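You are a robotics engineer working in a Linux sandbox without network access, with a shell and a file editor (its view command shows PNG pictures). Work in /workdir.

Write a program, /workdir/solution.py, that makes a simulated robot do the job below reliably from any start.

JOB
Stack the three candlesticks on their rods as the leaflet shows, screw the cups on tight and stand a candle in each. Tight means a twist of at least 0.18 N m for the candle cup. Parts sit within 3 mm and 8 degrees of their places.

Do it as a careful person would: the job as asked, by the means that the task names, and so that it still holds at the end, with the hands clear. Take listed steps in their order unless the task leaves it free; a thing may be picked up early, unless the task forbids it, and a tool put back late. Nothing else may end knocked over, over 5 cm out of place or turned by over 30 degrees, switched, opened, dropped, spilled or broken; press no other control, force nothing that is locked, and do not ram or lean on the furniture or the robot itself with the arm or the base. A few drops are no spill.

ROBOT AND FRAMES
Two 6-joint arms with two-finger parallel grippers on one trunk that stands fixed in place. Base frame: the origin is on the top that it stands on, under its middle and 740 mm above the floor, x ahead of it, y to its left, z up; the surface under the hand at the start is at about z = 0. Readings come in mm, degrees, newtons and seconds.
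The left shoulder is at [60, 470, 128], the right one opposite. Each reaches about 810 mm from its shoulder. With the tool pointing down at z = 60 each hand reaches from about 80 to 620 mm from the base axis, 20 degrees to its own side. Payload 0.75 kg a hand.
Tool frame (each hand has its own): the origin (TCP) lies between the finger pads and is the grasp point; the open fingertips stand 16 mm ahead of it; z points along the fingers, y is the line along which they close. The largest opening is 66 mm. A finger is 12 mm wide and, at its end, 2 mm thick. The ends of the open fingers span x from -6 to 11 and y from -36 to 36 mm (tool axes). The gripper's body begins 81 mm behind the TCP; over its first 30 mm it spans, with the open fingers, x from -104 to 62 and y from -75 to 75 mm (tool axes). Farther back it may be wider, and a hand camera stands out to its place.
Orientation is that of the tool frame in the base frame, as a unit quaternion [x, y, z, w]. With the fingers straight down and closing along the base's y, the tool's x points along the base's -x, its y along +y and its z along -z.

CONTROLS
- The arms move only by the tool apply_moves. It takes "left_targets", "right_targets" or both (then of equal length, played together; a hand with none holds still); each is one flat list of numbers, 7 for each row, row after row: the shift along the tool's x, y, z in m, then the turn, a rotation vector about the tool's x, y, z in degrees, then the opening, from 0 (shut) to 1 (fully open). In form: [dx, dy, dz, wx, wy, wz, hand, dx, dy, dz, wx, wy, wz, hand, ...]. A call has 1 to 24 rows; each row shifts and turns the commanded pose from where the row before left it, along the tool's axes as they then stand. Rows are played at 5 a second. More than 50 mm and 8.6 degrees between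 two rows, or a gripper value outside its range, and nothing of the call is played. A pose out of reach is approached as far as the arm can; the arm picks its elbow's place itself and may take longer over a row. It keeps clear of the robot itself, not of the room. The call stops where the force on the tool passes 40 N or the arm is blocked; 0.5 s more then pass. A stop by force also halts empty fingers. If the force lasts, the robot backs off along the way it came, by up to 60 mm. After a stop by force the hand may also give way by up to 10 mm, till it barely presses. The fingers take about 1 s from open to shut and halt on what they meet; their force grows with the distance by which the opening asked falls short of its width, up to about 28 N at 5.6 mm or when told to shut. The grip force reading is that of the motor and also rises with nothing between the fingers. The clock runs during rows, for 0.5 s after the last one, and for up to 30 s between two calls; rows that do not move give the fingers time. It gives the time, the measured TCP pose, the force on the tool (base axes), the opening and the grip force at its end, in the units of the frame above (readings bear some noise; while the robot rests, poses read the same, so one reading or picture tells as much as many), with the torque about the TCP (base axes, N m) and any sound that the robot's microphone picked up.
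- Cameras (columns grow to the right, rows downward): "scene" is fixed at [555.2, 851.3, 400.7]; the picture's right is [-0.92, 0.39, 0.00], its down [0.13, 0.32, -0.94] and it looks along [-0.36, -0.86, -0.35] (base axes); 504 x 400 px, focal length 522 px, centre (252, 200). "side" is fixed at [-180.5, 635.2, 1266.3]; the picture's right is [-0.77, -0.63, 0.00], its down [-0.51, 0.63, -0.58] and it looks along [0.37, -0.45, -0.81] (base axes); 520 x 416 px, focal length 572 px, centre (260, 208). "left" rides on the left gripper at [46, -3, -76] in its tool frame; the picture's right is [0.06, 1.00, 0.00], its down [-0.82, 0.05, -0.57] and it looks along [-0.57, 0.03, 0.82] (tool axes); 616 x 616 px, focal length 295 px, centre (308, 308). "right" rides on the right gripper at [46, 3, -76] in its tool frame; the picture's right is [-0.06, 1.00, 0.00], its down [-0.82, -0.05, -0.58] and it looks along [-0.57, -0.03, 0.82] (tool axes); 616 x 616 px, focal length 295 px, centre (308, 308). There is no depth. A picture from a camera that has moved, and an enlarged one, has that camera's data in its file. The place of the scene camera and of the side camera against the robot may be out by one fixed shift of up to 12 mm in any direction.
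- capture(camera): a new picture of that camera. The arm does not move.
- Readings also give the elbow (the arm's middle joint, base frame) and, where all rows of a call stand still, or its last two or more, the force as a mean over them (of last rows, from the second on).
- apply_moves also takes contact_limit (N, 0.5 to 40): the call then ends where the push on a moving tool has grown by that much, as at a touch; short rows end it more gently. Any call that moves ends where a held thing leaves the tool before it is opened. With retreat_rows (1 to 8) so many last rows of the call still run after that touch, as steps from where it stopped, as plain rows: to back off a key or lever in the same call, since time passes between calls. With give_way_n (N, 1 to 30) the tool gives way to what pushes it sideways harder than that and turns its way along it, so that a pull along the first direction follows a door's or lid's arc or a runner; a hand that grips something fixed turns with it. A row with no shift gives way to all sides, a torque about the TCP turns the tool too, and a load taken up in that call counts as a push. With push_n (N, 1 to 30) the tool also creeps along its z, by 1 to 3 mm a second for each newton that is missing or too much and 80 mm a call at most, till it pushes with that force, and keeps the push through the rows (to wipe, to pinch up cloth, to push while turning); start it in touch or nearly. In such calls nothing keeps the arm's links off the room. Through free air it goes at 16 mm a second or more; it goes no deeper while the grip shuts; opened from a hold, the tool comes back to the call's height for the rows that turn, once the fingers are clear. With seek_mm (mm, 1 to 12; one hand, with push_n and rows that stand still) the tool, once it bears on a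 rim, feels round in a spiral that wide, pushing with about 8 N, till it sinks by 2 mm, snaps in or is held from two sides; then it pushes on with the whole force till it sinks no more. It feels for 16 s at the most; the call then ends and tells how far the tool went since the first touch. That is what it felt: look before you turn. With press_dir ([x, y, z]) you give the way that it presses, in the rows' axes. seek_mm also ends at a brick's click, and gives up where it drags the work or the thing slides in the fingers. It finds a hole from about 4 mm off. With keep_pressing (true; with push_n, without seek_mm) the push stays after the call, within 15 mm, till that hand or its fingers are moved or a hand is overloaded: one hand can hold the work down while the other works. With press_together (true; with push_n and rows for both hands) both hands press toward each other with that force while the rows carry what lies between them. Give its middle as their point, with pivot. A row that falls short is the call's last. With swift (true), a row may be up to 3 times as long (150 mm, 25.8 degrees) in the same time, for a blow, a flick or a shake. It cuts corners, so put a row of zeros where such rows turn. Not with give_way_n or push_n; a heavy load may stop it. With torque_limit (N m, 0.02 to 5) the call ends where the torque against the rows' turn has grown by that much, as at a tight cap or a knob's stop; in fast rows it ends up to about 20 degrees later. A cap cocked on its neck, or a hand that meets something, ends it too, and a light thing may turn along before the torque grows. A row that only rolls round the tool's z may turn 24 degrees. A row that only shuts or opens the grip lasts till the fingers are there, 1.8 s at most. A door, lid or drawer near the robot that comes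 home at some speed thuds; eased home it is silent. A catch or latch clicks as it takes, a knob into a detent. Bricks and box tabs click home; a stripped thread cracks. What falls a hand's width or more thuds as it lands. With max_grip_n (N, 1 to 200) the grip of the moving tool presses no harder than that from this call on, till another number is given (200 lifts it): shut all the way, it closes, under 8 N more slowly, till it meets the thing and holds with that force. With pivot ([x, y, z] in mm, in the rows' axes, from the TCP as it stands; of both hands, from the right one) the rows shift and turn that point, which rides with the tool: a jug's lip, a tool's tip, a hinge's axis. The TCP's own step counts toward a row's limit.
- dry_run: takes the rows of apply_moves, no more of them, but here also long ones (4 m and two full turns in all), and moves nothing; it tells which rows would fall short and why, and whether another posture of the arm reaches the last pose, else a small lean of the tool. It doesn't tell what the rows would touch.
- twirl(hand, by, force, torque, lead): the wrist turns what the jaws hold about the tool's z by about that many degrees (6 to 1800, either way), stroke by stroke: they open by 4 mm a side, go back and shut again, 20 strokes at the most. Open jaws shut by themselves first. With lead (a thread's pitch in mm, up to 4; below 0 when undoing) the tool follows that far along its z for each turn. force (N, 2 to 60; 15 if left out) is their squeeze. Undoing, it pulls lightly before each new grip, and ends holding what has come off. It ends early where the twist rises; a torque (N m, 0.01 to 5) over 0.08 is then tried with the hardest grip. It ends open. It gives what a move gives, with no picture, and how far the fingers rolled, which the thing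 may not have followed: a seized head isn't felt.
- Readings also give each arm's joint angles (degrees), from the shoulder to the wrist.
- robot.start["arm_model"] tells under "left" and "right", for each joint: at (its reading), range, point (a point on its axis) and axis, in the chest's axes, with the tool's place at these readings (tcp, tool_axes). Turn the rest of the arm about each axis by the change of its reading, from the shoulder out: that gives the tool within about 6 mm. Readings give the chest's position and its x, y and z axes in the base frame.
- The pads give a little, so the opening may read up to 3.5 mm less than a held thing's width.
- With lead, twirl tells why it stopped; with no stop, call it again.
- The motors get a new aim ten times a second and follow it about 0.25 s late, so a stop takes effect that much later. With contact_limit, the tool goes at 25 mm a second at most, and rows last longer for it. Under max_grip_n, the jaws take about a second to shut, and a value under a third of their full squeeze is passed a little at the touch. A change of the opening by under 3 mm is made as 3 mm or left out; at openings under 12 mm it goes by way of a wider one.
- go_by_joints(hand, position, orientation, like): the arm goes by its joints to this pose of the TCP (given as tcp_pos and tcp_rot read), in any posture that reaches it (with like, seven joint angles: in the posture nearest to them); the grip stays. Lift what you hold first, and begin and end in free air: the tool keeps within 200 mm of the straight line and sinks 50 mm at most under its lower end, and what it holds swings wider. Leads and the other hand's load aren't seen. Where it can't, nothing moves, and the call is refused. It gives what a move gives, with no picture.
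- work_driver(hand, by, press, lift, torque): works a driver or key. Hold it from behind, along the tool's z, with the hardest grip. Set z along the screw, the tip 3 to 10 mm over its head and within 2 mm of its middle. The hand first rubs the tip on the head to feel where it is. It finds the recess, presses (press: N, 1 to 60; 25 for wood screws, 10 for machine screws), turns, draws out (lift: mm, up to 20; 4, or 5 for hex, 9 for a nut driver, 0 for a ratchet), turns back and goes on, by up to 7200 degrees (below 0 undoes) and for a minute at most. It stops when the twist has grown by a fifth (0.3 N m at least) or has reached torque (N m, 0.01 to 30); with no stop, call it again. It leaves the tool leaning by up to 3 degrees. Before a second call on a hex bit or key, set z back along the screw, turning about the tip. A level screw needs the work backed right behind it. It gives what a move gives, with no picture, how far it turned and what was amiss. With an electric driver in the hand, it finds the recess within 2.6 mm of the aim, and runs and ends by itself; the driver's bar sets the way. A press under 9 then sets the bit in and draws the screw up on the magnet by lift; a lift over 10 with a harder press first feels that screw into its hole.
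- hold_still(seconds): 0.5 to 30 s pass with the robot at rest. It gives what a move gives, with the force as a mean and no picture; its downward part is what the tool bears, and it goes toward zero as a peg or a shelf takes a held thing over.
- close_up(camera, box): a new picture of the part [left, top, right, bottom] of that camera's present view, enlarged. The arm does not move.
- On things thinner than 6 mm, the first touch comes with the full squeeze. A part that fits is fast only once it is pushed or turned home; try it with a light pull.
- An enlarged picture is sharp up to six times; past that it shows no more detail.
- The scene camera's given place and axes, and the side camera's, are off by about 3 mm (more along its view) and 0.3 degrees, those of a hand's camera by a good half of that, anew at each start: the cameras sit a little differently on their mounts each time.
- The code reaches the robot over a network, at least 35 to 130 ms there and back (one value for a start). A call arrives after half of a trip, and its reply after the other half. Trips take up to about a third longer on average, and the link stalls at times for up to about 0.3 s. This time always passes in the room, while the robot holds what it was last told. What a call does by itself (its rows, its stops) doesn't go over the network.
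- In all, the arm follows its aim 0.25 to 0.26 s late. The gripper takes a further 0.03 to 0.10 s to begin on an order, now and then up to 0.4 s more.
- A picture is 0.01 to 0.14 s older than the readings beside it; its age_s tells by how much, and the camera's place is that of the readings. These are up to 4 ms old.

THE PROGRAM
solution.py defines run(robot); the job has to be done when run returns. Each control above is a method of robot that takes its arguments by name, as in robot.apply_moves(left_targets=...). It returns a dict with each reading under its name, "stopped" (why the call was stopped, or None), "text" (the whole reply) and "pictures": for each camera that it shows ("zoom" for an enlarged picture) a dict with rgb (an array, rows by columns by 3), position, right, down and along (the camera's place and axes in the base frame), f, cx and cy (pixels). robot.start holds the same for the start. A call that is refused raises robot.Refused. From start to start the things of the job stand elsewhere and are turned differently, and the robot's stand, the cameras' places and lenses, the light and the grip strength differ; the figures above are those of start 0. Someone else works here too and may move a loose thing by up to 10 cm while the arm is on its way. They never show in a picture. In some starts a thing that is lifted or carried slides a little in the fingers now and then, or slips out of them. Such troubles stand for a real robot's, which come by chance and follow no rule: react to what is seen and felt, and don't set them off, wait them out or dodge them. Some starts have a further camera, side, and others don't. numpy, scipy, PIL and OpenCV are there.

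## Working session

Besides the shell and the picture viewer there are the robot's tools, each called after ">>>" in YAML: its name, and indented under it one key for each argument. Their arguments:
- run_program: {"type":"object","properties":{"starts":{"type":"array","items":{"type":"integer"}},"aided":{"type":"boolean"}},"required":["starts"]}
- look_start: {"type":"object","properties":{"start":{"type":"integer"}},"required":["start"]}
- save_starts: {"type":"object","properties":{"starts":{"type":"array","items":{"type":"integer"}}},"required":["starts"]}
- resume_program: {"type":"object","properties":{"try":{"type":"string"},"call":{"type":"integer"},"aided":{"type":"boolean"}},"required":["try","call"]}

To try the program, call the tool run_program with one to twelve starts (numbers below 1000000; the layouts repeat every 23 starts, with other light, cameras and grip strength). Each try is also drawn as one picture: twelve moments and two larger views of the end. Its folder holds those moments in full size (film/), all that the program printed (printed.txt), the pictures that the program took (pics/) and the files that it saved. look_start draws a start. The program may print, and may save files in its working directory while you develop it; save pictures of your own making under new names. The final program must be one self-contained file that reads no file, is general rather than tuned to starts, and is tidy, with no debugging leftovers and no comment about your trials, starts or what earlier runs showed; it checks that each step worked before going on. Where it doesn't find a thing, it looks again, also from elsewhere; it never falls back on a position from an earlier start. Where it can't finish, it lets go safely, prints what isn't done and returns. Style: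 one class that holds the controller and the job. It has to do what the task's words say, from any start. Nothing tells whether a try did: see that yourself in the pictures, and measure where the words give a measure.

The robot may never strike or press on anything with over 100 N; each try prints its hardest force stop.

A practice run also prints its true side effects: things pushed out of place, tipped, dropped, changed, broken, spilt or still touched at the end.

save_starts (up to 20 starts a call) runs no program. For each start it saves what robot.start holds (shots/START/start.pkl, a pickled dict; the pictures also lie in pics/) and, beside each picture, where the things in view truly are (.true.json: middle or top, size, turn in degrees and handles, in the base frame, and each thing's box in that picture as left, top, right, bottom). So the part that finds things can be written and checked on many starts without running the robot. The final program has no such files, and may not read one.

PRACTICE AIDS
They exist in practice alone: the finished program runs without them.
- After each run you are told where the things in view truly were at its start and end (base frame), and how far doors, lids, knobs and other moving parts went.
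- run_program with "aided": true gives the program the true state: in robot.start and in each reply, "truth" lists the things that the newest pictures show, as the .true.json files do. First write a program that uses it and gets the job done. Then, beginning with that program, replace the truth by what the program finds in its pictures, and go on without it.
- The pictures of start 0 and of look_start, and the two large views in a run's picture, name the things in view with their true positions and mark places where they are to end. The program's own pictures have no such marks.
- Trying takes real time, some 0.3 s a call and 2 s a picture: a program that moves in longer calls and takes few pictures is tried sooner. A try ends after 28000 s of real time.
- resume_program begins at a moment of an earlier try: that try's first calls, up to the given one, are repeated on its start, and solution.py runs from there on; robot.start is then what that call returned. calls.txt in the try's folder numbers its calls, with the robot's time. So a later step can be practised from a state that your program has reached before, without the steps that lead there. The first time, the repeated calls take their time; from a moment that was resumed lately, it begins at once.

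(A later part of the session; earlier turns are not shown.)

```bash
cd /workdir; cat src/45_map.py src/50_plan.py
```

```text
    # ---- The map of the table ------------------------------------------------------------

    def mosaic(self, views, height):
        """Brightness, warmth and redness in plan view, as most of the views see them."""
        flats = [self.flatten(self.register(v), self.tint(v), height) for v in views]
        stack = np.sort([np.where(seen[..., None], tint, np.inf) for tint, seen in flats], 0)
        count = sum(1 * seen for _, seen in flats)[..., None]
        median = np.take_along_axis(stack, np.minimum(count // 2, len(views) - 1)[None], 0)[0]
        return np.moveaxis(np.where(count > 0, median, np.nan), -1, 0)

    @staticmethod
    def rectangle(likeness, size, top, span=90):
        """The prism of that size that stands out best in a plan view, and by how much."""
        likeness = np.nan_to_num(np.clip(likeness, -1, 1)).astype(np.float32)
        inner = np.round(np.array(size) / PLAN_CELL).astype(int)
        outer = inner + 10

        def best_at(yaw):
            warp = cv2.getRotationMatrix2D((PLAN_SHAPE[1] / 2, PLAN_SHAPE[0] / 2), yaw, 1)
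            warp[:, 2] += 320 - np.array(PLAN_SHAPE[::-1]) / 2
            turned = cv2.warpAffine(likeness, warp, (640, 640))
            inside, whole = (cv2.boxFilter(turned, -1, box, normalize=False) for box in (inner, outer))
            contrast = inside / inner.prod() - (whole - inside) / (outer.prod() - inner.prod())
            _, score, _, cell = cv2.minMaxLoc(contrast)
            cell = cv2.invertAffineTransform(warp) @ np.append(cell - (1 - inner % 2) / 2, 1)
            return score / 2, yaw, cell * PLAN_CELL + PLAN_CORNER

        rough = max(map(best_at, np.arange(-span, span, 3.0) - 90), key=lambda fit: fit[0])[1]
        score, yaw, centre = max(map(best_at, rough + np.arange(-2, 2.1, 0.4)), key=lambda fit: fit[0])
        return prism(centre, top, size=size, yaw=np.radians(yaw)), score

    def map_plank(self, views):
        """Finds the plank, and from it about where the rods are."""
        _, warm, red = self.mosaic(views, PLANK_TOP)
        likeness = np.minimum((red - 0.028) / 0.015, (warm + 0.15) / 0.03)
        plank, score = self.rectangle(likeness, PLANK_SIZE, PLANK_TOP)
        if score < 0.4:
            return False
        along = turn(2, plank[6])[:, 0]
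        if not self.rods:
            self.rods = [Record(stack=[], top=PLANK_TOP) for _ in ROD_TIPS]
        elif along @ (self.rods[2].tip - self.rods[0].tip) < 0:
            along = -along
        for i, rod in enumerate(self.rods):
            rod.tip = np.append(plank[:2], ROD_TIPS[i]) + along * (i - 1) * ROD_SPACING
        self.plank = plank
        return True

    def map_table(self, views):
        """Finds the mat, the rack, the leaflet and whatever else stands behind the mat."""
        bright, warm, red = self.mosaic(views, MAT_TOP / 2)
        brown = np.minimum((red + 0.022) / 0.012, (warm + 0.17) / 0.03)
        self.mat = self.rectangle(brown, MAT_SIZE, MAT_TOP, 30)[0]
        away = turn(2, self.mat[6])[:2, 1]
        behind = (self.cells - self.mat[:2]) @ away - MAT_SIZE[1] / 2
        paper = np.where((behind > -30) & (behind < 130), (-0.2 - warm) / 0.04, 0)
        paper = cv2.morphologyEx(np.nan_to_num(paper), cv2.MORPH_CLOSE, np.ones((1, 17)))
        foot = self.rectangle(paper, (LEAFLET_WIDTH, 60), 0, 30)[0]
        leaflet = prism(foot[:2] + turn(2, foot[6])[:2, 1] * 120, LEAFLET_TOP, 0,
                        (LEAFLET_WIDTH, 300), foot[6], LEAFLET_SLOPE)
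        odd = (behind > 50) & ((warm < -0.22) | (bright < -0.3) | (red > 0.04))
        odd = cv2.morphologyEx(np.uint8(odd), cv2.MORPH_OPEN, np.ones((11, 11)))[::8, ::8] > 0
        others = [prism(cell, 220, 18) for cell in self.cells[::8, ::8][odd]
                  if distances(np.append(cell, 0), leaflet)[0] > 40]
        bright, warm, red = self.mosaic(views, RACK_TOP)
        pale = np.minimum.reduce([(-0.02 - red) / 0.012, (bright - 0.08) / 0.08, (warm + 0.1) / 0.03])
        rack = self.rectangle(pale, RACK_SIZE, RACK_TOP)[0]
        bases = [prism(shoulder, top, radius) for shoulder in SHOULDER.values()
                 for top, radius in ((22, 105), (85, 68), (165, 55))]
        self.fixtures = [leaflet, rack, *others, *bases, prism((0, 0), 50, 60), prism((0, 0), 900, 32)]

    def floor(self, point):
        """The height of the mat or the table under a point."""
        return MAT_TOP if distances(point * [1, 1, 0], self.mat)[0] < 0 else 0.0

    def bulk(self, part):
        """A loose part as an obstacle."""
        top = part.centre[2] + self.resting_height(part.kind, -part.axis)
        lean = np.hypot(*part.axis[:2])
        length = max(2 * HALF[part.kind] * lean - RADIUS[part.kind], 0)
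        return prism(part.centre, top + 6 * (part.kind == "candle") * part.axis[2], RADIUS[part.kind],
                     (length, 0), np.arctan2(part.axis[1], part.axis[0]))

    @staticmethod
    def plank_under(tips):
        along = tips[2] - tips[0]
        return prism(tips[1], PLANK_TOP, size=PLANK_SIZE, yaw=np.arctan2(along[1], along[0]))

    def move_rod(self, rod, point):
        rod.tip = np.append(point[:2], rod.tip[2])
        self.plank = self.plank_under([rod.tip for rod in self.rods])

    def obstacles(self, *spared):
        """All that stands on the table, the plank first, but for the spared parts and rods."""
        prisms = [self.plank.copy(), *self.fixtures]
        prisms += [self.bulk(part) for part in self.parts if not any(part is s for s in spared)]
        for rod in self.rods:
            if any(rod is s for s in spared):
                prisms[0][2] -= 16
                continue
            prisms.append(prism(rod.tip, rod.tip[2], 4))
            prisms += [self.bulk(Record(kind=part.kind, centre=self.on_axis(rod, part.height), axis=UP))
                       for part in rod.stack]
        return np.array(prisms)

    @staticmethod
    def on_axis(rod, height):
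        return np.append(rod.tip[:2], height)

    def plausible(self, part):
        """Whether a part that was seen rests on something, and is none that is already known."""
        lowest = part.centre[2] - self.resting_height(part.kind, part.axis)
        supports = np.array([self.mat, self.plank, self.fixtures[1]])
        below = distances(part.centre * [1, 1, 0], supports) < 10
        return (-7 < lowest < supports[below, 2].max(initial=0) + 6
                and distances(part.centre, self.obstacles()[1:]).min() > 6)

    # ---- Keeping clear of things ---------------------------------------------------------

    @staticmethod
    def finger_balls(gap):
        right = FINGER + [0, gap / 2, 0, 0]
        return np.vstack([right, right * [1, -1, 1, 1]])

    @staticmethod
    def load_balls(load):
        radius, half = RADIUS[load.kind], HALF[load.kind]
        size = min(radius, half)
        offsets = np.vstack([ring(6) * (radius - size), np.linspace(-UP, UP, 5) * (half - size)])
        return np.c_[load.centre + offsets @ frame(load.axis).T, np.full(len(offsets), size)]

    def clearance(self, hand, q, gap, prisms, load=None):
        """For each posture, how far the arm keeps from the prisms, and how far from the ground."""
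        balls = np.vstack([self.finger_balls(gap), BODY, *([self.load_balls(load)] if load else [])])
        position, rotation = self.pose(hand, q)
        elbow = self.links(hand, q)[0][:, None]
        wrist = (position - rotation[..., 2] * TOOL)[:, None]
        points = np.hstack([position[:, None] + balls[:, :3] @ np.swapaxes(rotation, 1, 2),
                            wrist + (elbow - wrist) * np.array([[0.15], [0.3], [0.5], [0.7]])])
        radii = np.r_[balls[:, 3], [36] * 4]
        near = prisms[distances(position, prisms).min(0) < 330]
        free = (distances(points, near).min(-1, initial=99) - radii).min(1)
        ground = np.minimum(distances(points, self.mat)[..., 0], points[..., 2]) - radii
        return free, (ground - 4 * (radii > 10)).min(1)

    def raised(self, hand, q, rise):
        """A posture with the wrist higher up, drawn in as far as its reach needs."""
        _, wrist, _, rotation = self.links(hand, q)
        offset = wrist + UP * rise - SHOULDER[hand]
        farthest = np.sqrt(max(max(585, np.linalg.norm(wrist - SHOULDER[hand])) ** 2 - offset[2] ** 2, 1))
        offset[:2] *= min(1, farthest / np.hypot(*offset[:2]))
        q = self.angles(hand, SHOULDER[hand] + offset + rotation[:, 2] * TOOL, rotation)
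        return np.clip(q, LOW[hand], HIGH[hand])

    def route(self, hand, goal):
        """The corners of a short joint path to a posture that keeps clear of everything."""
        arm, start, prisms = self.arms[hand], self.arms[hand].aim, self.obstacles()
        best, rises = None, (0, 40, 90, 150, 230)
        for up, down in sorted(product(rises, rises), key=sum):
            corners = [start, self.raised(hand, start, up), self.raised(hand, goal, down), goal]
            path = np.vstack([start, self.paced(hand, corners, 0.45, ease=False)])
            gap = self.finger_gap(hand)
            free = np.minimum(*self.clearance(hand, path, gap, prisms, arm.load))
            run = np.r_[0, np.cumsum(self.step_sizes(hand, path))] * 12
            need = np.minimum(np.minimum(free[0] + run, free[-1] + run[-1] - run), 32) - 2
            lack = (need - free).max()
            if best is None or lack < best[0] - 1:
                best = lack, corners[1:]
            if lack <= 0:
                break
        return best[1]

    def travel(self, hand, goal):
        """Takes a hand to a posture, with the other one out of its way."""
        for other, arm in self.arms.items():
            if other != hand and not arm.parked:
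                self.park(other)
        self.go(hand, goal)

    def go(self, hand, goal):
        self.arms[hand].trim = np.zeros(3)
        for _ in range(3):
            if not self.drive(hand, self.route(hand, goal)):
                return
            self.recover(hand)
        raise RuntimeError(f"the {hand} arm is blocked")

    def recover(self, hand):
        """After a stop: rises a little, makes the command known again and checks on the load."""
        self.set_gap(hand, self.arms[hand].gap)
        position, rotation = self.tool(hand)
        self.line(hand, position + UP * 20, rotation)
        self.sync(hand)
        self.check_load(hand)

    def check_load(self, hand):
        arm = self.arms[hand]
        if arm.load and not self.holds(hand, arm.load.kind):
            kind, arm.load = arm.load.kind, None
            self.lose(kind, self.tool(hand)[0], f"slipped out of the {hand} hand")

    def lose(self, kind, point, how):
        """Notes where a part was last known to be, and breaks off what was being done with it."""
        self.lost.append((kind, point))
        raise RuntimeError(f"a {kind} {how}")

    def lookout(self, hand, x, y, z, heading, lean):
        side = SIDE[hand]
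        return self.solve(hand, np.array([x, y * side, z], float), facing_down(heading * side, lean))[0]

    def park(self, hand):
        self.go(hand, self.lookout(hand, *PARKING))
        self.arms[hand].parked = True

    # ---- Choosing how to hold things -----------------------------------------------------

    @staticmethod
    def hold(kind, tilt):
        """A part's pose in the tool's axes, when held at that tilt."""
        height, reach = GRIP[kind]
        axis = facing_down(0, tilt)[2]
        pad = np.array([0 if kind == "cup" else PAD_X, 0, reach])
        return Record(kind=kind, axis=axis, centre=pad - axis * height)

    @staticmethod
    def opening(kind):
        return min(2 * RADIUS[kind] + 22, FULL_GAP)

    @staticmethod
    def way_out(rotation):
        """The steepest direction in which open fingers can leave a part."""
        return unit(UP - rotation[..., 1] * rotation[..., 2:, 1])

    @staticmethod
    def carrying(load, centre, axis, like):
        """The tool pose, turned least from `like`, that puts a load at a pose."""
        rotation = swing(like @ load.axis, axis) @ like
        return centre - rotation @ load.centre, rotation

    def ways(self, hand, load, centre, axis, rise, prisms):
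        """The ways round in which a hand can bring a load to a pose from above, best first."""
        rotation = frame(axis) @ turn(2, np.radians(np.arange(0, 360, 7.5))) @ frame(load.axis).T
        position = centre - rotation @ load.centre
        above = position + self.way_out(rotation) * rise
        q, usable = self.solve(hand, np.stack([position, above]), np.stack([rotation, rotation]))
        kept = np.nonzero(usable.all(0) & (rotation[:, 2, 2] < -0.3))[0]
        if not len(kept):
            return []
        q, gap = q[:, kept], self.opening(load.kind)
        free, ground = (values.reshape(2, -1).min(0)
                        for values in self.clearance(hand, q.reshape(-1, 6), gap, prisms))
        spare = np.minimum(q - LOW[hand], HIGH[hand] - q).min((0, 2))
        cost = (40 * np.exp(-free / 6) + 4 * np.exp(-free / 25) + 3 * np.exp(-ground)
                + 3 * np.exp(-spare / 0.1) + q[0, :, 3] ** 2 + 0.25 * q[0, :, 5] ** 2
                + 3 * rotation[kept, 2, 1] ** 2)
        return [Record(hand=hand, position=position[kept[i]], rotation=rotation[kept[i]],
                       q=q[0, i], above=q[1, i], cost=cost[i])
                for i in np.argsort(cost) if cost[i] < 120]

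    def costs(self, kind, centre, axis, rise, prisms, tilts=TILTS):
        """The cost of holding a part at a pose, for each hand and tilt that can."""
        options = {(hand, tilt): self.ways(hand, self.hold(kind, tilt), centre, axis, rise, prisms)
                   for hand in SIDE for tilt in tilts}
        return {key: ways[0].cost for key, ways in options.items() if ways}

    def seat(self, kind, rod):
        """A part's centre on a rod: where it comes to rest, and where it is about to go on."""
        rest = rod.top + HALF[kind] - CUP_DEPTH * (kind == "candle")
        entry = max(rod.top, rod.tip[2]) + HALF[kind]
        return self.on_axis(rod, rest), self.on_axis(rod, entry)

    def fitting_ways(self, hand, load, rod):
        """The ways round in which a hand can put a load on a rod."""
        rest, entry = self.seat(load.kind, rod)
        lowest = self.on_axis(rod, max(rest[2], self.lowest_release(load, rod)))
        return self.ways(hand, load, lowest, UP, entry[2] - lowest[2] + 16, self.obstacles(rod))

    @staticmethod
    def lowest_release(load, rod):
        """The height of a load's centre at which the rod's tip nears the palm."""
        return rod.tip[2] - (PALM - 7 + load.centre[2]) / max(-load.axis[2], 0.5)

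    def fitting_costs(self, kind, rod):
        """The cost of putting a part on a rod, for each hand and tilt that can."""
        tilts = {"cup": (0,), "candle": (0, 10, 20, 30, 40, 50, 60)}.get(kind, (0, 10, 20, 30))
        options = {(hand, tilt): self.fitting_ways(hand, self.hold(kind, tilt), rod)
                   for hand in SIDE for tilt in tilts}
        return {(hand, tilt): ways[0].cost + ((tilt - 17) / 14) ** 2
                for (hand, tilt), ways in options.items() if ways}

    def picking_costs(self, part):
        return self.costs(part.kind, part.centre, part.axis, HOVER, self.obstacles(part))

    @staticmethod
    def cheapest(first, second):
        """The least cost of one hold that does for two poses, and that hold."""
        return min(((first[key] + second[key], key) for key in first if key in second),
                   default=(1000, None))

    def free_spots(self, part, prisms):
        """Roomy, level places within easy reach of both hands, or else of one."""
        cells = self.cells[::4, ::4].reshape(-1, 2)
        cells = np.c_[cells, np.zeros(len(cells))][(abs(cells - [310, 0]) < [200, 420]).all(1)]
        room = distances(cells, prisms).min(1)
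        edge = abs(distances(cells, self.mat + [0, 0, 900, 0, 0, 0, 0, 0])[:, 0])
        beyond = []
        for hand, side in SIDE.items():
            x, y, _ = (cells - SHOULDER[hand]).T
            beyond.append(np.maximum.reduce([np.hypot(x, y) - 570, -side * y * 0.33 - x, 0 * x]))
        size = max(RADIUS[part.kind], HALF[part.kind] * (part.axis[2] < 0.7))
        left, spots = (room > size + 16) & (edge > size + 5), []
        for shares in [(1, 1)] * 6 + [(1, 0.1), (0.1, 1)] * 3:
            worth = np.where(left, np.minimum(room, 85) - np.dot(shares, beyond), -np.inf)
            if left.any():
                spots.append(cells[worth.argmax()])
                left &= np.linalg.norm(cells - spots[-1], axis=1) > 40
        return [spot + UP * self.floor(spot) for spot in spots]

    def relay(self, part, picking, fitting):
        """Where and how best to set a part down on its way: cost, hold, centre and axis."""
        kind, prisms, options = part.kind, self.obstacles(part), []
        spots = self.free_spots(part, prisms)
        for axes in ([UP], ring(8)):
            for spot, axis in product(spots, axes):
                centre = spot + UP * self.resting_height(kind, axis)
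                there = self.costs(kind, centre, axis, HOVER, prisms)
                cost, key = self.cheapest(picking, there)
                slanted = [c + 20 for (_, tilt), c in there.items() if 35 < abs(tilt) < 55]
                onward = min([self.cheapest(there, fitting)[0], *(slanted if axis[2] < 0.5 else [])])
                options.append((cost + onward, key, centre, axis))
            if options and (part.axis[2] > 0.7 or min(option[0] for option in options) < 60):
                break
        return min(options, key=lambda option: option[0], default=(1000, None, None, None))

    def next_move(self, kind, rods):
        """The part to take and its rod, by the pairing that is easiest as a whole."""
        parts = [part for part in self.parts if part.kind == kind]
        picking = [self.picking_costs(part) for part in parts]
        fitting = [self.fitting_costs(kind, rod) for rod in rods]
        table = np.array([[min(self.cheapest(a, b)[0], 25 + min(a.values(), default=200)) + 30 * part.misses
                           for b in fitting] for a, part in zip(picking, parts)])
        i, j = min(zip(*linear_sum_assignment(table)), key=lambda pair: table[pair])
        return parts[i], rods[j], picking[i], fitting[j]
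```

```bash
cd /workdir; cat src/55_find.py src/70_job.py src/90_run.py; cat exp/dev.py exp/full.py exp/e6.py tools/brief.sh
```

```text
    # ---- Finding things ------------------------------------------------------------------

    def vantages(self, point, height, hands=SIDE):
        """Postures that show a point from close by, each next one from a new side."""
        options = []
        for hand, tilt in product(hands, (0, 20, 35)):
            load = self.hold("disc", tilt)
            ways = self.ways(hand, load, point + UP * height, UP, 0, self.obstacles())
            options += [way for way in ways if way.cost < 9]
        chosen = []
        for way in options:
            way.eye = way.position + way.rotation @ self.arms[way.hand].eye
        while options and len(chosen) < 3:
            chosen.append(min(options, key=lambda way: way.cost + sum(
                20 * np.exp(-np.linalg.norm(way.eye - other.eye) / 35) for other in chosen)))
        return chosen

    def sight_rod(self, hand, rod, reach):
        fit = self.inspect(hand, "rod", rod.tip, [UP], reach, 0.25, upright=True, scales=(1,))
        return fit if fit and abs(fit.centre[2] - rod.tip[2]) < 12 else None

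    def measure_rods(self):
        """Sights the rods' tips from several sides, and calibrates the arms on them too."""
        groups = [Record(kind="rod", centre=rod.tip, axis=UP, sightings=[]) for rod in self.rods]
        for hand, (rod, group) in product(SIDE, zip(self.rods, groups)):
            for way in self.vantages(rod.tip, 45, [hand]):
                self.travel(hand, way.q)
                group.sightings += filter(None, [self.sight_rod(hand, rod, 9)])
        groups = [group for group in groups if len(group.sightings) > 1]
        self.adjust(self.groups + groups)
        for rod, group in product(self.rods, groups):
            if np.linalg.norm(group.centre - rod.tip) < 20:
                self.move_rod(rod, group.centre)
        self.rods_known = len(groups) == len(self.rods)

    def adopt(self, sighting):
        """Takes a part that was seen into the list of loose parts."""
        part = Record(kind=sighting.kind, misses=0)
        self.note(part, sighting)
        self.parts.append(part)
        return part

    @staticmethod
    def note(part, sighting):
        """Takes over a part's pose, as upright or as lying level if it nearly is."""
        part.centre, part.axis = sighting.centre, sighting.axis
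        if part.axis[2] > np.cos(np.radians(4)):
            part.axis = UP
        elif abs(part.axis[2]) < np.sin(np.radians(3)):
            part.axis = unit(part.axis * [1, 1, 0])

    def forget(self, part):
        self.parts = [other for other in self.parts if other is not part]

    def missing(self, kind):
        known = self.parts + [part for rod in self.rods for part in rod.stack]
        return COUNT[kind] - sum(part.kind == kind for part in known)

    def survey(self):
        """Looks the table over, calibrates the arms and finds the parts and the rods."""
        views, sightings, self.parts, self.groups = [], [], [], []
        for hand in SIDE:
            self.sync(hand)
            self.park(hand)
        for hand in SIDE:
            first = []
            for lookout in LOOKOUTS[-1::-3]:
                self.travel(hand, self.lookout(hand, *lookout))
                first.append(self.capture(hand))
            self.calibrate_camera(hand, first)
            for lookout in LOOKOUTS:
                self.travel(hand, self.lookout(hand, *lookout))
                views.append(self.capture(hand))
                sightings += self.spot(views[-1], COUNT)
        groups = self.calibrate_arms(sightings)
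        self.map_table(views)
        if not self.map_plank(views):
            self.find_rods()
        for group in groups:
            if group.support > 0.25 and self.missing(group.kind) > 0 and self.plausible(group):
                self.groups.append(group)
                self.adopt(group)
        self.measure_rods()
        for part, group in zip(self.parts, self.groups):
            self.note(part, group)
        for group in groups:
            if self.missing(group.kind) > 0 and self.plausible(group):
                self.search([group.kind], group.centre, everywhere=False)
        self.search(COUNT)

    def fresh_lookouts(self):
        """Postures near the lookouts, a new choice each time, that keep clear of everything."""
        for hand, lookout in product(SIDE, LOOKOUTS):
            shifted = lookout + self.random.uniform(-1, 1, 5) * [25, 25, 0, 25, 0] - [0, 0, 25, 0, 0]
            goal = self.lookout(hand, *shifted)
            for _ in range(5):
                if self.clearance(hand, goal[None], FULL_GAP, self.obstacles())[0][0] > 25:
                    yield hand, goal
                    break
                goal = self.raised(hand, goal, 30)

    def look_from(self, hand, goal):
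        self.arms[hand].gap = FULL_GAP
        self.travel(hand, goal)
        return self.capture(hand)

    def search(self, kinds, near=None, everywhere=True):
        """Looks for missing parts, first near a point and then from all the lookouts."""
        postures = [(way.hand, way.q) for height in (120, 190) if near is not None
                    for way in self.vantages(near * [1, 1, 0], height)[:2 + everywhere]]
        for hand, goal in chain(postures, self.fresh_lookouts() if everywhere else []):
            kinds = [kind for kind in kinds if self.missing(kind) > 0]
            if not kinds:
                return
            prisms = self.obstacles()

            def unexplained(point):
                on_plank = distances(point * [1, 1, 0], self.plank)[0] < 5
                return distances(point, prisms).min() > 0 and (on_plank or not 45 < point[2] < 70)

            for fit in self.spot(self.look_from(hand, goal), kinds, unexplained, (MAT_TOP, PLANK_TOP)):
                if fit.score > 0.28 and self.missing(fit.kind) > 0 and self.plausible(fit):
                    self.adopt(fit)

    def sight_rods(self):
        """Looks at the top of each rod that has no candle on it; tells whether all were seen."""
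        for rod in self.rods:
            if rod.stack and rod.stack[-1].kind == "candle":
                continue
            for way in self.vantages(self.on_axis(rod, max(rod.top, rod.tip[2])), 60):
                self.travel(way.hand, way.q)
                if self.find_top(way.hand, rod) is not None:
                    break
            else:
                return False
        return True

    def find_rods(self):
        """Finds the rods anew, and if they are not near their old places, the plank first."""
        if not self.rods or not self.sight_rods():
            views = [self.look_from(hand, goal) for hand, goal in self.fresh_lookouts()]
            if not self.map_plank(views) or not self.sight_rods():
                raise RuntimeError("the plank with its rods was not found")
        self.rods_known = True

    # ---- The job -------------------------------------------------------------------------

    def move_one(self, kind, rods):
        """Takes one part of a kind to one of the rods, or to a spot on the way there."""
        if not any(part.kind == kind for part in self.parts):
            self.search([kind])
        if not any(part.kind == kind for part in self.parts):
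            raise RuntimeError(f"no loose {kind} was found")
        part, rod, picking, fitting = self.next_move(kind, rods)
        cost, key = self.cheapest(picking, fitting)
        spot = None
        if cost > 25:
            relay_cost, relay_key, *relay_spot = self.relay(part, picking, fitting)
            if relay_cost + 10 < cost:
                key, spot = relay_key, relay_spot
        part.misses += 1
        if key is None:
            raise RuntimeError(f"a {kind} is out of reach")
        hand, tilt = key
        self.pick(hand, part, tilt)
        if spot:
            self.set_down(hand, *spot)
        elif kind == "cup":
            self.screw_on(hand, rod)
        else:
            self.put_on(hand, rod)

    def regroup(self):
        """After a setback: frees the hands and finds what is no longer where it was."""
        self.free_hands()
        if not self.rods_known:
            self.find_rods()
        while self.lost:
            kind, point = self.lost.pop()
            self.search([kind], point)

    def free_hands(self):
        for hand, arm in self.arms.items():
            if arm.load:
                self.put_aside(hand)

    def persist(self, action, tries):
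        """Repeats an action, through setbacks, until it has nothing left to do."""
        for _ in range(tries):
            try:
                if not action():
                    return True
            except RuntimeError as setback:
                print(f"Setback: {setback}.")
            except self.robot.Refused as refusal:
                print(f"Setback: {refusal}")
                for hand in SIDE:
                    self.sync(hand)
        return False

    def open_places(self, kind, numbers):
        return [self.rods[i] for i in numbers if all(part.kind != kind for part in self.rods[i].stack)]

    def advance(self, kind, numbers):
        """Works on a step of the leaflet; tells whether there was anything left to do."""
        rods = self.open_places(kind, numbers)
        if rods:
            self.regroup()
            outer = [rod for rod in rods if rod is not self.rods[1]]
            self.move_one(kind, outer if outer and kind == "candle" else rods)
        return bool(rods)

    def build(self):
        """Does the whole job, or as much of it as can be done in order."""
        steps = list(STEPS)
        if self.persist(self.survey, 2):
            self.persist(self.draw_plank, 2)
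            while steps and self.persist(partial(self.advance, *steps[0]), 6 + 4 * len(steps[0][1])):
                steps.pop(0)
        self.persist(self.free_hands, 3)
        for hand in SIDE:
            self.persist(partial(self.park, hand), 2)
        for kind, numbers in steps:
            count = len(self.open_places(kind, numbers) if self.rods else numbers)
            print(f"Not done: {count} of {len(numbers)} in the step '{kind}'.")


def run(robot):
    cv2.setNumThreads(1)
    CandlestickBuilder(robot).build()
import pickle,time,os,json,traceback
np.set_printoptions(precision=1,suppress=True,linewidth=220)
VERBOSE=0
class Proxy:
    def __init__(s,robot): s.r=robot; s.n=0; s.start=robot.start; s.Refused=robot.Refused; s.log=None
    def __getattr__(s,name):
        f=getattr(s.r,name)
        def call(**k):
            s.n+=1
            try: r=f(**k)
            except s.Refused as e: s.log('REFUSED',name,str(e)[:200]); raise
            if 'out of reach' in r['text']: s.log('SHORT',[l for l in r['text'].splitlines() if 'out of reach' in l][0][40:200])
            if r.get('stopped'): s.log('STOP',name,r['stopped'].split('; the comm')[0][:200])
            if 'ound' in r['text'] and name!='dry_run':
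                for l in r['text'].splitlines():
                    if 'sound' in l.lower(): s.log('SOUND',l[:150])
            if name=='twirl': s.log('TWIRL',{a:b for a,b in k.items() if a!='hand'},' | '.join(l for l in r['text'].splitlines() if not l.startswith(('left_','right_','chest','clock')))[:400])
            return r
        return call
def harness(robot,ck=None):
    cv2.setNumThreads(1)
    P=Proxy(robot); F=open('log.txt','w',buffering=1); tiles=[]; t0=time.time()
    def log(*a):
        F.write('%d '%P.n+' '.join('%.2f'%x if isinstance(x,(float,np.floating)) else str(x) for x in a)+'\n')
    P.log=log
    if ck:
        B=CandlestickBuilder.__new__(CandlestickBuilder); P.n,d=pickle.load(open(ck,'rb')); B.lost=[]; B.rods_known=True; B.__dict__.update(d); B.robot=P; B.state=robot.start
    else: B=CandlestickBuilder(P)
    B.log=log
    def wrap(name,before=None,after=None):
        f=getattr(B,name,None)
        if f is None: return
        def g(*a,**k):
            if before: before(*a,**k)
            try: r=f(*a,**k)
            except RuntimeError as e:
                if not getattr(e,'told',0): e.told=1; log('SETBACK',name,e)
                raise
            if after: after(r,*a,**k)
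            return r
        setattr(B,name,g)
    last={}
    wrap('locate',after=lambda r,*a,**k:last.update(fit=r))
    def insp(r,hand,kind,guess,*a,**k):
        s=last.pop('fit',None)
        if s is None: return log('  inspect',kind,'out of view')
        log('  inspect',kind,'OK' if r else 'REJECTED','sc',s.score,'col',s.colour,'at',s.centre,'d',s.centre-guess,'tilt %.1f'%angle_between(s.axis,UP))
        v=s.view; size=220; px=B.outline(v,s.kind,s.centre,s.axis,2 if kind=='rod' else 3)[1]; u=(px.min(0)+px.max(0))/2; k=size/2/max(np.abs(px-u).max()*1.3,16)
        im=cv2.resize(cv2.warpAffine(v.rgb,np.array([[2*k,0,size-2*k*(u[0]-.5)-.5],[0,2*k,size-2*k*(u[1]-.5)-.5]]),(2*size,2*size)),(size,size),interpolation=cv2.INTER_AREA)
        for p in (px-u)*k+size/2-.5: cv2.circle(im,tuple(int(x*16) for x in p),10,(0,80,255) if r else (255,0,0),-1,cv2.LINE_AA,4)
        cv2.putText(im,'%d %s %.2f'%(P.n,kind,s.score),(2,12),0,.45,(255,0,255),1,cv2.LINE_AA); os.makedirs('tiles',exist_ok=True); cv2.imwrite('tiles/%04d.jpg'%P.n,im[:,:,::-1])
    wrap('inspect',before=lambda *a,**k:last.pop('fit',0),after=insp)
    def save(*a,**k):
        d={k:v for k,v in vars(B).items() if not callable(v) and k not in('robot','state','groups')}; d['groups']=[]
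        pickle.dump((P.n,d),open('ck_%d.pkl'%P.n,'wb'))
    wrap('move_one',before=lambda kind,rods:(save(),log('MOVE',kind,'t=%.0f real=%.0f cpu=%.0f'%(B.state['clock'],time.time()-t0,time.process_time()))))
    wrap('pick',before=lambda h,p,t:log('pick',h,p.kind,p.centre,p.axis,'tilt',t),after=lambda r,h,p,t:log('  gap',B.finger_gap(h)))
    def ml(r,h):
        l=B.arms[h].load; log('  load',l.centre,'t %.1f y %.1f'%(np.degrees(np.arctan2(-l.axis[0],-l.axis[2])),np.degrees(l.axis[1])))
    wrap('measure_load',after=ml)
    wrap('set_down',before=lambda h,c,a:log('set_down',h,c,a))
    wrap('line_up',after=lambda r,h,rod:log('  lined',r[0],'off',B.load_centre(h)-r[0]))
    wrap('lower',after=lambda r,h,s,d,R,**k:log('  lower',d,'sunk',r,'off',B.load_centre(h)-s,'F',np.array(B.state[h+'_force'])))
    wrap('search',before=lambda kinds,near=None,**k:[q for q in kinds if B.missing(q)>0] and log('search',[q for q in kinds if B.missing(q)>0],near))
    wrap('adopt',after=lambda r,s:log('  adopt',r.kind,r.centre,r.axis))
    wrap('measure_rods',after=lambda r:log('rods',[x.tip for x in B.rods]))
    wrap('plan_drag',after=lambda r:(save(),log('DRAG',r[0].tip,r[1],r[2][:,:2].ravel())))
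    wrap('find_rods',after=lambda r:log('rods',[x.tip for x in B.rods]))
    for n in('lose','find_rods','move_one','put_aside','draw_plank','put_on','screw_on','check_seat','look_again','recover','go','survey'): wrap(n)
    def mp(r,views):
        st=[]
        for v in views:
            im,c=B.flatten(v,v.rgb,20); im[~c]=np.nan; st.append(im)
        import warnings; warnings.simplefilter('ignore')
        last['plan']=B.planim=np.nan_to_num(np.nanmedian(st,0)).astype(np.uint8)
    def drawmap(*a):
        im=B.__dict__.pop('planim')
        for pr in [*B.obstacles(),B.mat]:
            pr=pr.copy(); pr[2]=999; im[abs(distances(np.dstack([B.cells,0*B.cells[...,0]]),pr)[...,0])<1.3]=(0,0,255)
        cv2.imwrite('map.png',im.transpose(1,0,2)[::-1,::-1,::-1])
    wrap('map_table',after=mp); wrap('survey',after=drawmap)
    def ln(r,h,p,R=None,*a,**k):
        if VERBOSE: log('     line miss',B.tool(h)[0]-p,'trim',B.arms[h].trim,B.arms[h].heading.astype(int),'F',np.array(B.state[h+'_force']))
    wrap('line',after=ln)
    wrap('twist',before=lambda h,*a,**k:last.update(p0=B.tool(h)[0]),after=lambda r,h,a,sp,**k:log('  twist to %.0f'%np.degrees(B.joints(h)[5]),k.get('torque_limit',''),'T',B.state[h+'_wrist_torque'][2],'gap',B.finger_gap(h),'moved',B.tool(h)[0]-last.get('p0',0)))
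    B.save=save
    return B
def run(robot):
    B=harness(robot)
    try: B.build()
    except Exception as e: B.log(traceback.format_exc()); print(repr(e))
    B.log('END t=%.0f cpu=%.0f'%(B.state['clock'],time.process_time())); B.save()
def run(robot):
    B=harness(robot,'/workdir/runs/023_start0/ck_849.pkl'); P=B.robot
    try:
        for kind,nums in STEPS[6:]: B.do_step(kind,nums)
    except Exception as e: B.log(traceback.format_exc()); print(repr(e))
    B.save()
grep -v "line miss" runs/$1/log.txt | cut -c1-150 | grep "lined\|lower\|pick \|set_down\|SOUND\|STOP\|SHORT\|search\|REJ\|MOVE\|SETB\|REFU\|TWIRL" | awk '{printf "%s%s", ($2=="MOVE"?"\n":" |"), $0}' | sed 's/  */ /g; s/real=[0-9]* cpu=[0-9]*//; s/\[ /[/g; s/ \]/]/g; s/ F \[[^]]*\]//g; s/\[0. 0. 1.\]//' | cut -c1-${2:-400}; echo
```

```bash
cd /workdir; cat src/60_handle.py
```

```text
    # ---- Picking up and setting down -----------------------------------------------------

    def holds(self, hand, kind):
        return -8 < self.finger_gap(hand) - 2 * RADIUS[kind] < 4

    def close_in(self, hand, position, rotation, heights, tolerance=0.0):
        """Comes down toward a pose in free air, each step correcting what the last left over.

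        From the third step on it ends as soon as the tool is in line within the tolerance.
        """
        arm, out = self.arms[hand], self.way_out(rotation)
        for number, height in enumerate(heights):
            if self.line(hand, position + out * height, rotation):
                self.recover(hand)
                raise RuntimeError(f"the {hand} hand met something")
            miss = self.tool(hand)[0] - position - out * height
            if number >= 2 and np.hypot(miss[0], miss[1]) < tolerance:
                return
            if np.linalg.norm(miss) > 0.4:
                arm.trim = arm.trim - np.clip(0.75 * miss, -3, 3)

    def withdraw(self, hand, rise):
        """Lifts the hand straight off what is between its fingers."""
        arm = self.arms[hand]
        position, rotation = self.pose(hand, arm.aim)
        position = np.append((position - arm.trim)[:2], self.tool(hand)[0][2])
        if self.line(hand, position + self.way_out(rotation) * rise, rotation):
            self.recover(hand)

    def look_again(self, hand, part):
        """Measures a loose part anew; it is forgotten if it is gone."""
        axes = np.vstack([part.axis, self.postures(part.kind)])
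        fit = (self.inspect(hand, part.kind, part.centre, cone(part.axis, 9, 7), 10, least=0.3)
               or self.inspect(hand, part.kind, part.centre, axes, 22, least=0.26))
        if not fit:
            self.forget(part)
            self.lose(part.kind, part.centre, "was not where it had been")
        if part.kind in REVERSIBLE and fit.axis[2] < 0.3 and fit.axis @ part.axis < 0:
            fit.axis = -fit.axis
        self.note(part, fit)

    def pick(self, hand, part, tilt):
        """Takes a loose part up."""
        load, kind = self.hold(part.kind, tilt), part.kind
        for _ in range(3):
            ways = self.ways(hand, load, part.centre, part.axis, HOVER, self.obstacles(part))
            if not ways:
                raise RuntimeError(f"the {hand} hand cannot come at a {kind}")
            self.arms[hand].gap = self.opening(kind)
            self.travel(hand, ways[0].above)
            centre, axis = part.centre, part.axis
            self.look_again(hand, part)
            if np.linalg.norm(part.centre - centre) < 7 and angle_between(part.axis, axis) < 8:
                break
        position, rotation = self.carrying(load, part.centre, part.axis, ways[0].rotation)
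        self.close_in(hand, position, rotation, (24, 8, 0))
        self.set_gap(hand, 0)
        if not self.holds(hand, kind):
            self.set_gap(hand, self.opening(kind))
            self.withdraw(hand, HOVER)
            self.look_again(hand, part)
            raise RuntimeError(f"the fingers missed a {kind}")
        position, rotation = self.tool(hand)
        load.centre = (part.centre - position) @ rotation * [1, 0, 1]
        self.arms[hand].load = load
        self.forget(part)
        self.withdraw(hand, HOVER)
        self.measure_load(hand)

    def measure_load(self, hand):
        """Looks at how the load sits in the fingers."""
        load = self.arms[hand].load
        position, rotation = self.tool(hand)
        centre, axis = position + rotation @ load.centre, rotation @ load.axis
        axes = [rotation @ turn(1, np.radians(lean)) @ load.axis for lean in range(-24, 25, 6)]
        fit = self.inspect(hand, load.kind, centre, axes, 7, scales=(0.96, 1, 1.04))
        if fit:
            load.centre = (fit.centre - fit.view.tcp) @ fit.view.tool
            load.axis = fit.axis @ fit.view.tool * np.sign(fit.axis @ axis)
        self.check_load(hand)

    def let_go(self, hand):
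        arm = self.arms[hand]
        self.set_gap(hand, self.opening(arm.load.kind))
        arm.load = None

    def set_down(self, hand, centre, axis):
        """Puts the load down on a free spot."""
        load = self.arms[hand].load
        ways = self.ways(hand, load, centre, axis, HOVER / 2, self.obstacles())
        if not ways:
            raise RuntimeError(f"the {hand} hand cannot set a {load.kind} down")
        self.travel(hand, ways[0].above)
        self.measure_load(hand)
        position, rotation = self.carrying(load, centre, axis, ways[0].rotation)
        self.close_in(hand, position, rotation, (12, 5))
        self.line(hand, position - UP * 1.5, rotation, 0.15)
        self.let_go(hand)
        part = self.adopt(Record(kind=load.kind, centre=centre, axis=axis))
        self.withdraw(hand, HOVER)
        self.look_again(hand, part)

    def put_aside(self, hand):
        """Frees a hand by setting its load down on any free spot that it can."""
        load, prisms = self.arms[hand].load, self.obstacles()
        spots = self.free_spots(Record(kind=load.kind, axis=ring(1)[0]), prisms)
        for axis, spot in product([UP, *ring(8)], spots):
            centre = spot + UP * self.resting_height(load.kind, axis)
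            if self.ways(hand, load, centre, axis, HOVER / 2, prisms):
                return self.set_down(hand, centre, axis)
        self.let_go(hand)
        self.lose(load.kind, self.tool(hand)[0], "could not be set down")

    # ---- Bringing the rods within reach --------------------------------------------------

    @staticmethod
    def shortfall(tips):
        """By how much in all the hands, pointing straight down, fall short of the rods' tips."""
        lacks = []
        for hand, side in SIDE.items():
            x, y, z = (tips + UP * (TOOL + 55) - SHOULDER[hand]).T
            lacks.append(np.maximum(np.sqrt(x * x + y * y + z * z) - 597, -side * y * 0.31 - x))
        return np.maximum(np.min(lacks, 0), 0).sum()

    def plan_drag(self):
        """The rod to draw the plank by, the shift, and where the rods' tips will then be."""
        tips, options = np.array([rod.tip for rod in self.rods]), []
        for number, way, length in product(range(3), ring(24), range(5, 41, 5)):
            moved = tips + way * length
            if number != 1:
                trail = tips[number] + (tips[1] - tips[number]) * 2.2
                along = unit((trail - moved[number]) * [1, 1, 0])
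                spacing = abs(np.arange(3) - number)[:, None] * ROD_SPACING
                moved[:, :2] = (moved[number] + along * spacing)[:, :2]
            plank = self.plank_under(moved)
            crowding = sum(max(RADIUS[part.kind] + 6 - distances(part.centre * [1, 1, 0], plank)[0], 0)
                           for part in self.parts)
            cost = 2 * self.shortfall(moved) + 0.2 * np.linalg.norm(moved - tips) + 0.7 * crowding
            options.append((cost, self.rods[number], way * length, moved))
        return min(options, key=lambda option: option[0])[1:]

    def draw_plank(self):
        """Slides the plank a little, by a bare rod, if a cup could not be screwed on where it is."""
        start = self.rods[1].tip
        for _ in range(2):
            if (self.shortfall(np.array([rod.tip for rod in self.rods])) < 4
                    or np.linalg.norm(self.rods[1].tip - start) > 22):
                return
            rod, shift, tips = self.plan_drag()
            options = [(way, grip) for hand, tilt in product(SIDE, (0, 10, 20, 30))
                       for grip in [self.hold("rod", tilt)]
                       for way in self.ways(hand, grip, rod.tip, UP, 85, self.obstacles(rod))]
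            if not options:
                return
            way, grip = min(options, key=lambda option: option[0].cost
                            - 2 * abs(option[0].rotation[:, 1] @ unit(shift)))
            hand = way.hand
            self.arms[hand].gap = self.opening("rod")
            self.travel(hand, way.above)
            self.find_top(hand, rod)
            position, rotation = self.carrying(grip, rod.tip, UP, way.rotation)
            self.close_in(hand, position, rotation, (40, 15, 0))
            self.set_gap(hand, 0)
            self.rods_known = False
            for share in (0.5, 1, 1):
                self.line(hand, position + shift * share + UP * 2, rotation, 0.1)
                miss = (self.tool(hand)[0] - position - shift * share) * [1, 1, 0]
                self.arms[hand].trim = self.arms[hand].trim - np.clip(0.7 * miss, -6, 6)
            self.relax(hand, 2)
            self.set_gap(hand, self.opening("rod"))
            self.withdraw(hand, 85)
            for each, tip in zip(self.rods, tips):
                self.move_rod(each, tip)
            self.find_rods()

    # ---- Putting parts on the rods -------------------------------------------------------

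    def shows(self, hand, points):
        """Which points, given in tool axes, the camera sees past the load and the fingers."""
        arm, load = self.arms[hand], self.arms[hand].load
        sight = arm.eye + (points[:, None] - arm.eye) * np.linspace(0.1, 1, 40)[:, None]
        along = (sight - load.centre) @ load.axis
        aside = np.linalg.norm(cross(sight - load.centre, load.axis), axis=-1)
        behind = (abs(along) < HALF[load.kind] + 1) & (aside < RADIUS[load.kind] + 6)
        balls = self.finger_balls(2 * RADIUS[load.kind])
        apart = np.linalg.norm(sight[:, :, None] - balls[:, :3], axis=-1) - balls[:, 3]
        return ~behind.any(1) & (apart.min((1, 2)) > 7)

    def peek(self, hand, rod, like):
        """A posture near the way onto a rod from which the camera sees the rod's top."""
        load = self.arms[hand].load
        entry = self.seat(load.kind, rod)[1]
        position, rotation = self.carrying(load, entry, UP, like)
        offsets = np.array(list(product(range(-60, 41, 10), range(-50, 51, 10), range(12, 61, 8))))
        offsets = offsets @ frame(UP, -rotation[:, 0] + rotation[:, 2]).T
        q, usable = self.solve(hand, position + offsets, rotation)
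        points = (entry - UP * HALF[load.kind] - position - offsets) @ rotation
        sight = unit((points - self.arms[hand].eye) @ rotation.T)
        cost = np.linalg.norm(offsets, axis=1) + 50 * np.hypot(*sight.T[:2]) / -sight[:, 2]
        options = np.nonzero(usable & self.shows(hand, points))[0]
        if not len(options):
            return self.solve(hand, position + UP * 14, rotation)[0]
        options = options[np.argsort(cost[options])][:60]
        free = self.clearance(hand, q[options], 2 * RADIUS[load.kind], self.obstacles(), load)[0]
        return q[options[np.argmin(cost[options] + 10 * np.maximum(11 - free, 0))]]

    def find_top(self, hand, rod):
        """Where the top of a rod, or of the cup on it, is seen to be; None if it is not seen."""
        if rod.top > rod.tip[2]:
            fit = self.sight_cup(hand, self.on_axis(rod, rod.top - HALF["cup"]))
            top = fit and fit.centre + UP * HALF["cup"]
        else:
            fit = self.sight_rod(hand, rod, 6) or self.sight_rod(hand, rod, 20)
            ray = fit and fit.centre - fit.view.eye
            top = fit and fit.view.eye + ray * (rod.tip[2] - fit.view.eye[2]) / ray[2]
        if fit:
            self.move_rod(rod, top)
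        return top

    def sight_cup(self, hand, centre):
        return (self.inspect(hand, "cup", centre, [UP], 6, least=0.3, upright=True)
                or self.inspect(hand, "cup", centre, [UP], 20, least=0.25, upright=True))

    def load_centre(self, hand):
        position, rotation = self.tool(hand)
        return position + rotation @ self.arms[hand].load.centre

    def lower(self, hand, start, depth, rotation):
        """Lowers the load from a centre, with a light push if it sticks; gives how far it sank."""
        origin, asked, sunk = start - rotation @ self.arms[hand].load.centre, 0.0, 0.0
        while sunk < depth - 1.5:
            further = min(asked + (7 if sunk < 5 else 22), sunk + 22, depth + min(asked - sunk, 9))
            if further < asked + 1:
                break
            asked = further
            if self.line(hand, origin - UP * asked, rotation, 0.17):
                self.recover(hand)
                return 0.0
            sunk = start[2] - self.load_centre(hand)[2]
        if asked > sunk + 4:
            self.relax(hand)
        return start[2] - self.load_centre(hand)[2]

    def line_up(self, hand, rod):
        """Brings the load just over a rod or its cup; gives the centre at entry and the tool's axes."""
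        load = self.arms[hand].load
        for _ in range(3):
            ways = self.fitting_ways(hand, load, rod)
            if not ways:
                raise RuntimeError(f"the {hand} hand cannot bring a {load.kind} to its rod")
            self.travel(hand, self.peek(hand, rod, ways[0].rotation))
            self.measure_load(hand)
            expected, top = rod.tip, self.find_top(hand, rod)
            if top is None:
                self.rods_known = False
                raise RuntimeError("a rod was not where it had been")
            if np.linalg.norm(rod.tip - expected) < 5:
                break
        entry = top + UP * HALF[load.kind]
        position, rotation = self.carrying(load, entry, UP, ways[0].rotation)
        tolerance = 0.4 if load.kind in ("cup", "candle") else 0.7
        self.close_in(hand, position, rotation, (12, 8, 5, 4, 3, 2.5, 2), tolerance)
        return entry, rotation

    def put_on(self, hand, rod):
        """Threads the load onto a rod, or stands it in the rod's cup, and checks that it sits."""
        load = self.arms[hand].load
        rest = self.seat(load.kind, rod)[0][2]
        for _ in range(4):
            entry, rotation = self.line_up(hand, rod)
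            depth = entry[2] - max(rest + 0.5, self.lowest_release(load, rod))
            sunk = self.lower(hand, entry, depth, rotation)
            if sunk > min(depth - 3, 9):
                break
            self.withdraw(hand, 15 + max(sunk, 0))
        else:
            raise RuntimeError(f"a {load.kind} would not go on")
        self.let_go(hand)
        self.withdraw(hand, max(sunk + 22, HOVER))
        self.check_seat(hand, load.kind, rod)

    def check_seat(self, hand, kind, rod):
        """Looks whether a part sits in its place, from elsewhere if need be, and counts it."""
        rest = self.seat(kind, rod)[0]
        rod.stack.append(Record(kind=kind, height=rest[2]))
        top = self.on_axis(rod, max(rod.tip[2], rest[2] + HALF[kind]))
        for way in [None, *self.vantages(top, 40)]:
            if way:
                hand = way.hand
                self.travel(hand, way.q)
            fit = self.inspect(hand, kind, rest, cone(UP, 6, 6), 6)
            if fit and np.linalg.norm((fit.centre - rest) * [1, 1, 0.8]) < 4.5:
                rod.top = rest[2] + HALF[kind]
                return
        rod.stack.pop()
        self.lose(kind, rest, "did not come to sit in its place")

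    # ---- Screwing the cups on ------------------------------------------------------------

    def start_thread(self, hand, rod):
        """Presses the cup lightly onto its rod and turns it, until it is seen to have gone on."""
        load = self.arms[hand].load
        for _ in range(5):
            entry, rotation = self.line_up(hand, rod)
            self.line(hand, entry - UP * 7 - rotation @ load.centre, rotation, 0.17)
            self.twist(hand, HIGH[hand][5], 0.3, torque_limit=SNUG)
            self.measure_load(hand)
            centre = self.load_centre(hand)
            if centre[2] < entry[2] - THREAD_LEAD_IN / 2:
                self.relax(hand)
                self.let_go(hand)
                return centre
            self.withdraw(hand, 20)
            self.sync(hand)
        raise RuntimeError("a cup would not go on")

    def regrip(self, hand, rod, centre, angle, pad):
        """Turns the open hand back and takes the cup anew; gives where the cup is."""
        self.twist(hand, angle, 0.95)
        fit = self.sight_cup(hand, centre)
        if not fit:
            self.withdraw(hand, HOVER)
            fit = self.sight_cup(hand, centre)
        if not fit:
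            self.lose("cup", centre, "came off its rod")
        self.move_rod(rod, fit.centre)
        grip = self.hold("cup", 0)
        grip.centre[0] = pad
        position, rotation = self.carrying(grip, fit.centre, UP, self.tool(hand)[1])
        self.close_in(hand, position, rotation, (1, 0.5, 0, 0, 0), 0.6)
        self.set_gap(hand, 0)
        return fit.centre

    def stroke(self, hand, by, speed, torque):
        """Turns the cup on and lets go of it; tells whether the twist grew to that torque."""
        self.relax(hand, 5)
        goal = min(self.arms[hand].aim[5] + np.radians(by), HIGH[hand][5])
        stopped = self.twist(hand, goal, speed, torque_limit=torque)
        if stopped and torque > SNUG:
            self.twist(hand, self.arms[hand].aim[5] + np.radians(6), speed, torque_limit=1.0)
        self.relax(hand)
        self.set_gap(hand, self.opening("cup"))
        if stopped:
            self.recover(hand)
        return "torque" in (stopped or "")

    def screw_on(self, hand, rod):
        """Sets the cup on its rod, runs it down to the plate and tightens it."""
        start = centre = self.start_thread(hand, rod)
        torques = list(TIGHT)
        for _ in range(14):
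            centre = self.regrip(hand, rod, centre, LOW[hand][5] + 0.05, 0)
            if not self.stroke(hand, 360, 0.4, SNUG):
                continue
            centre = self.regrip(hand, rod, centre, -0.5, PAD_X)
            if centre[2] > start[2] - 2.5:
                self.set_gap(hand, self.opening("cup"))
                continue
            if self.stroke(hand, 45, 0.12, torques[0]):
                break
            torques = torques[1:] or torques
        else:
            print("Not done: a cup did not come tight.")
        self.withdraw(hand, HOVER)
        self.check_seat(hand, "cup", rod)
```

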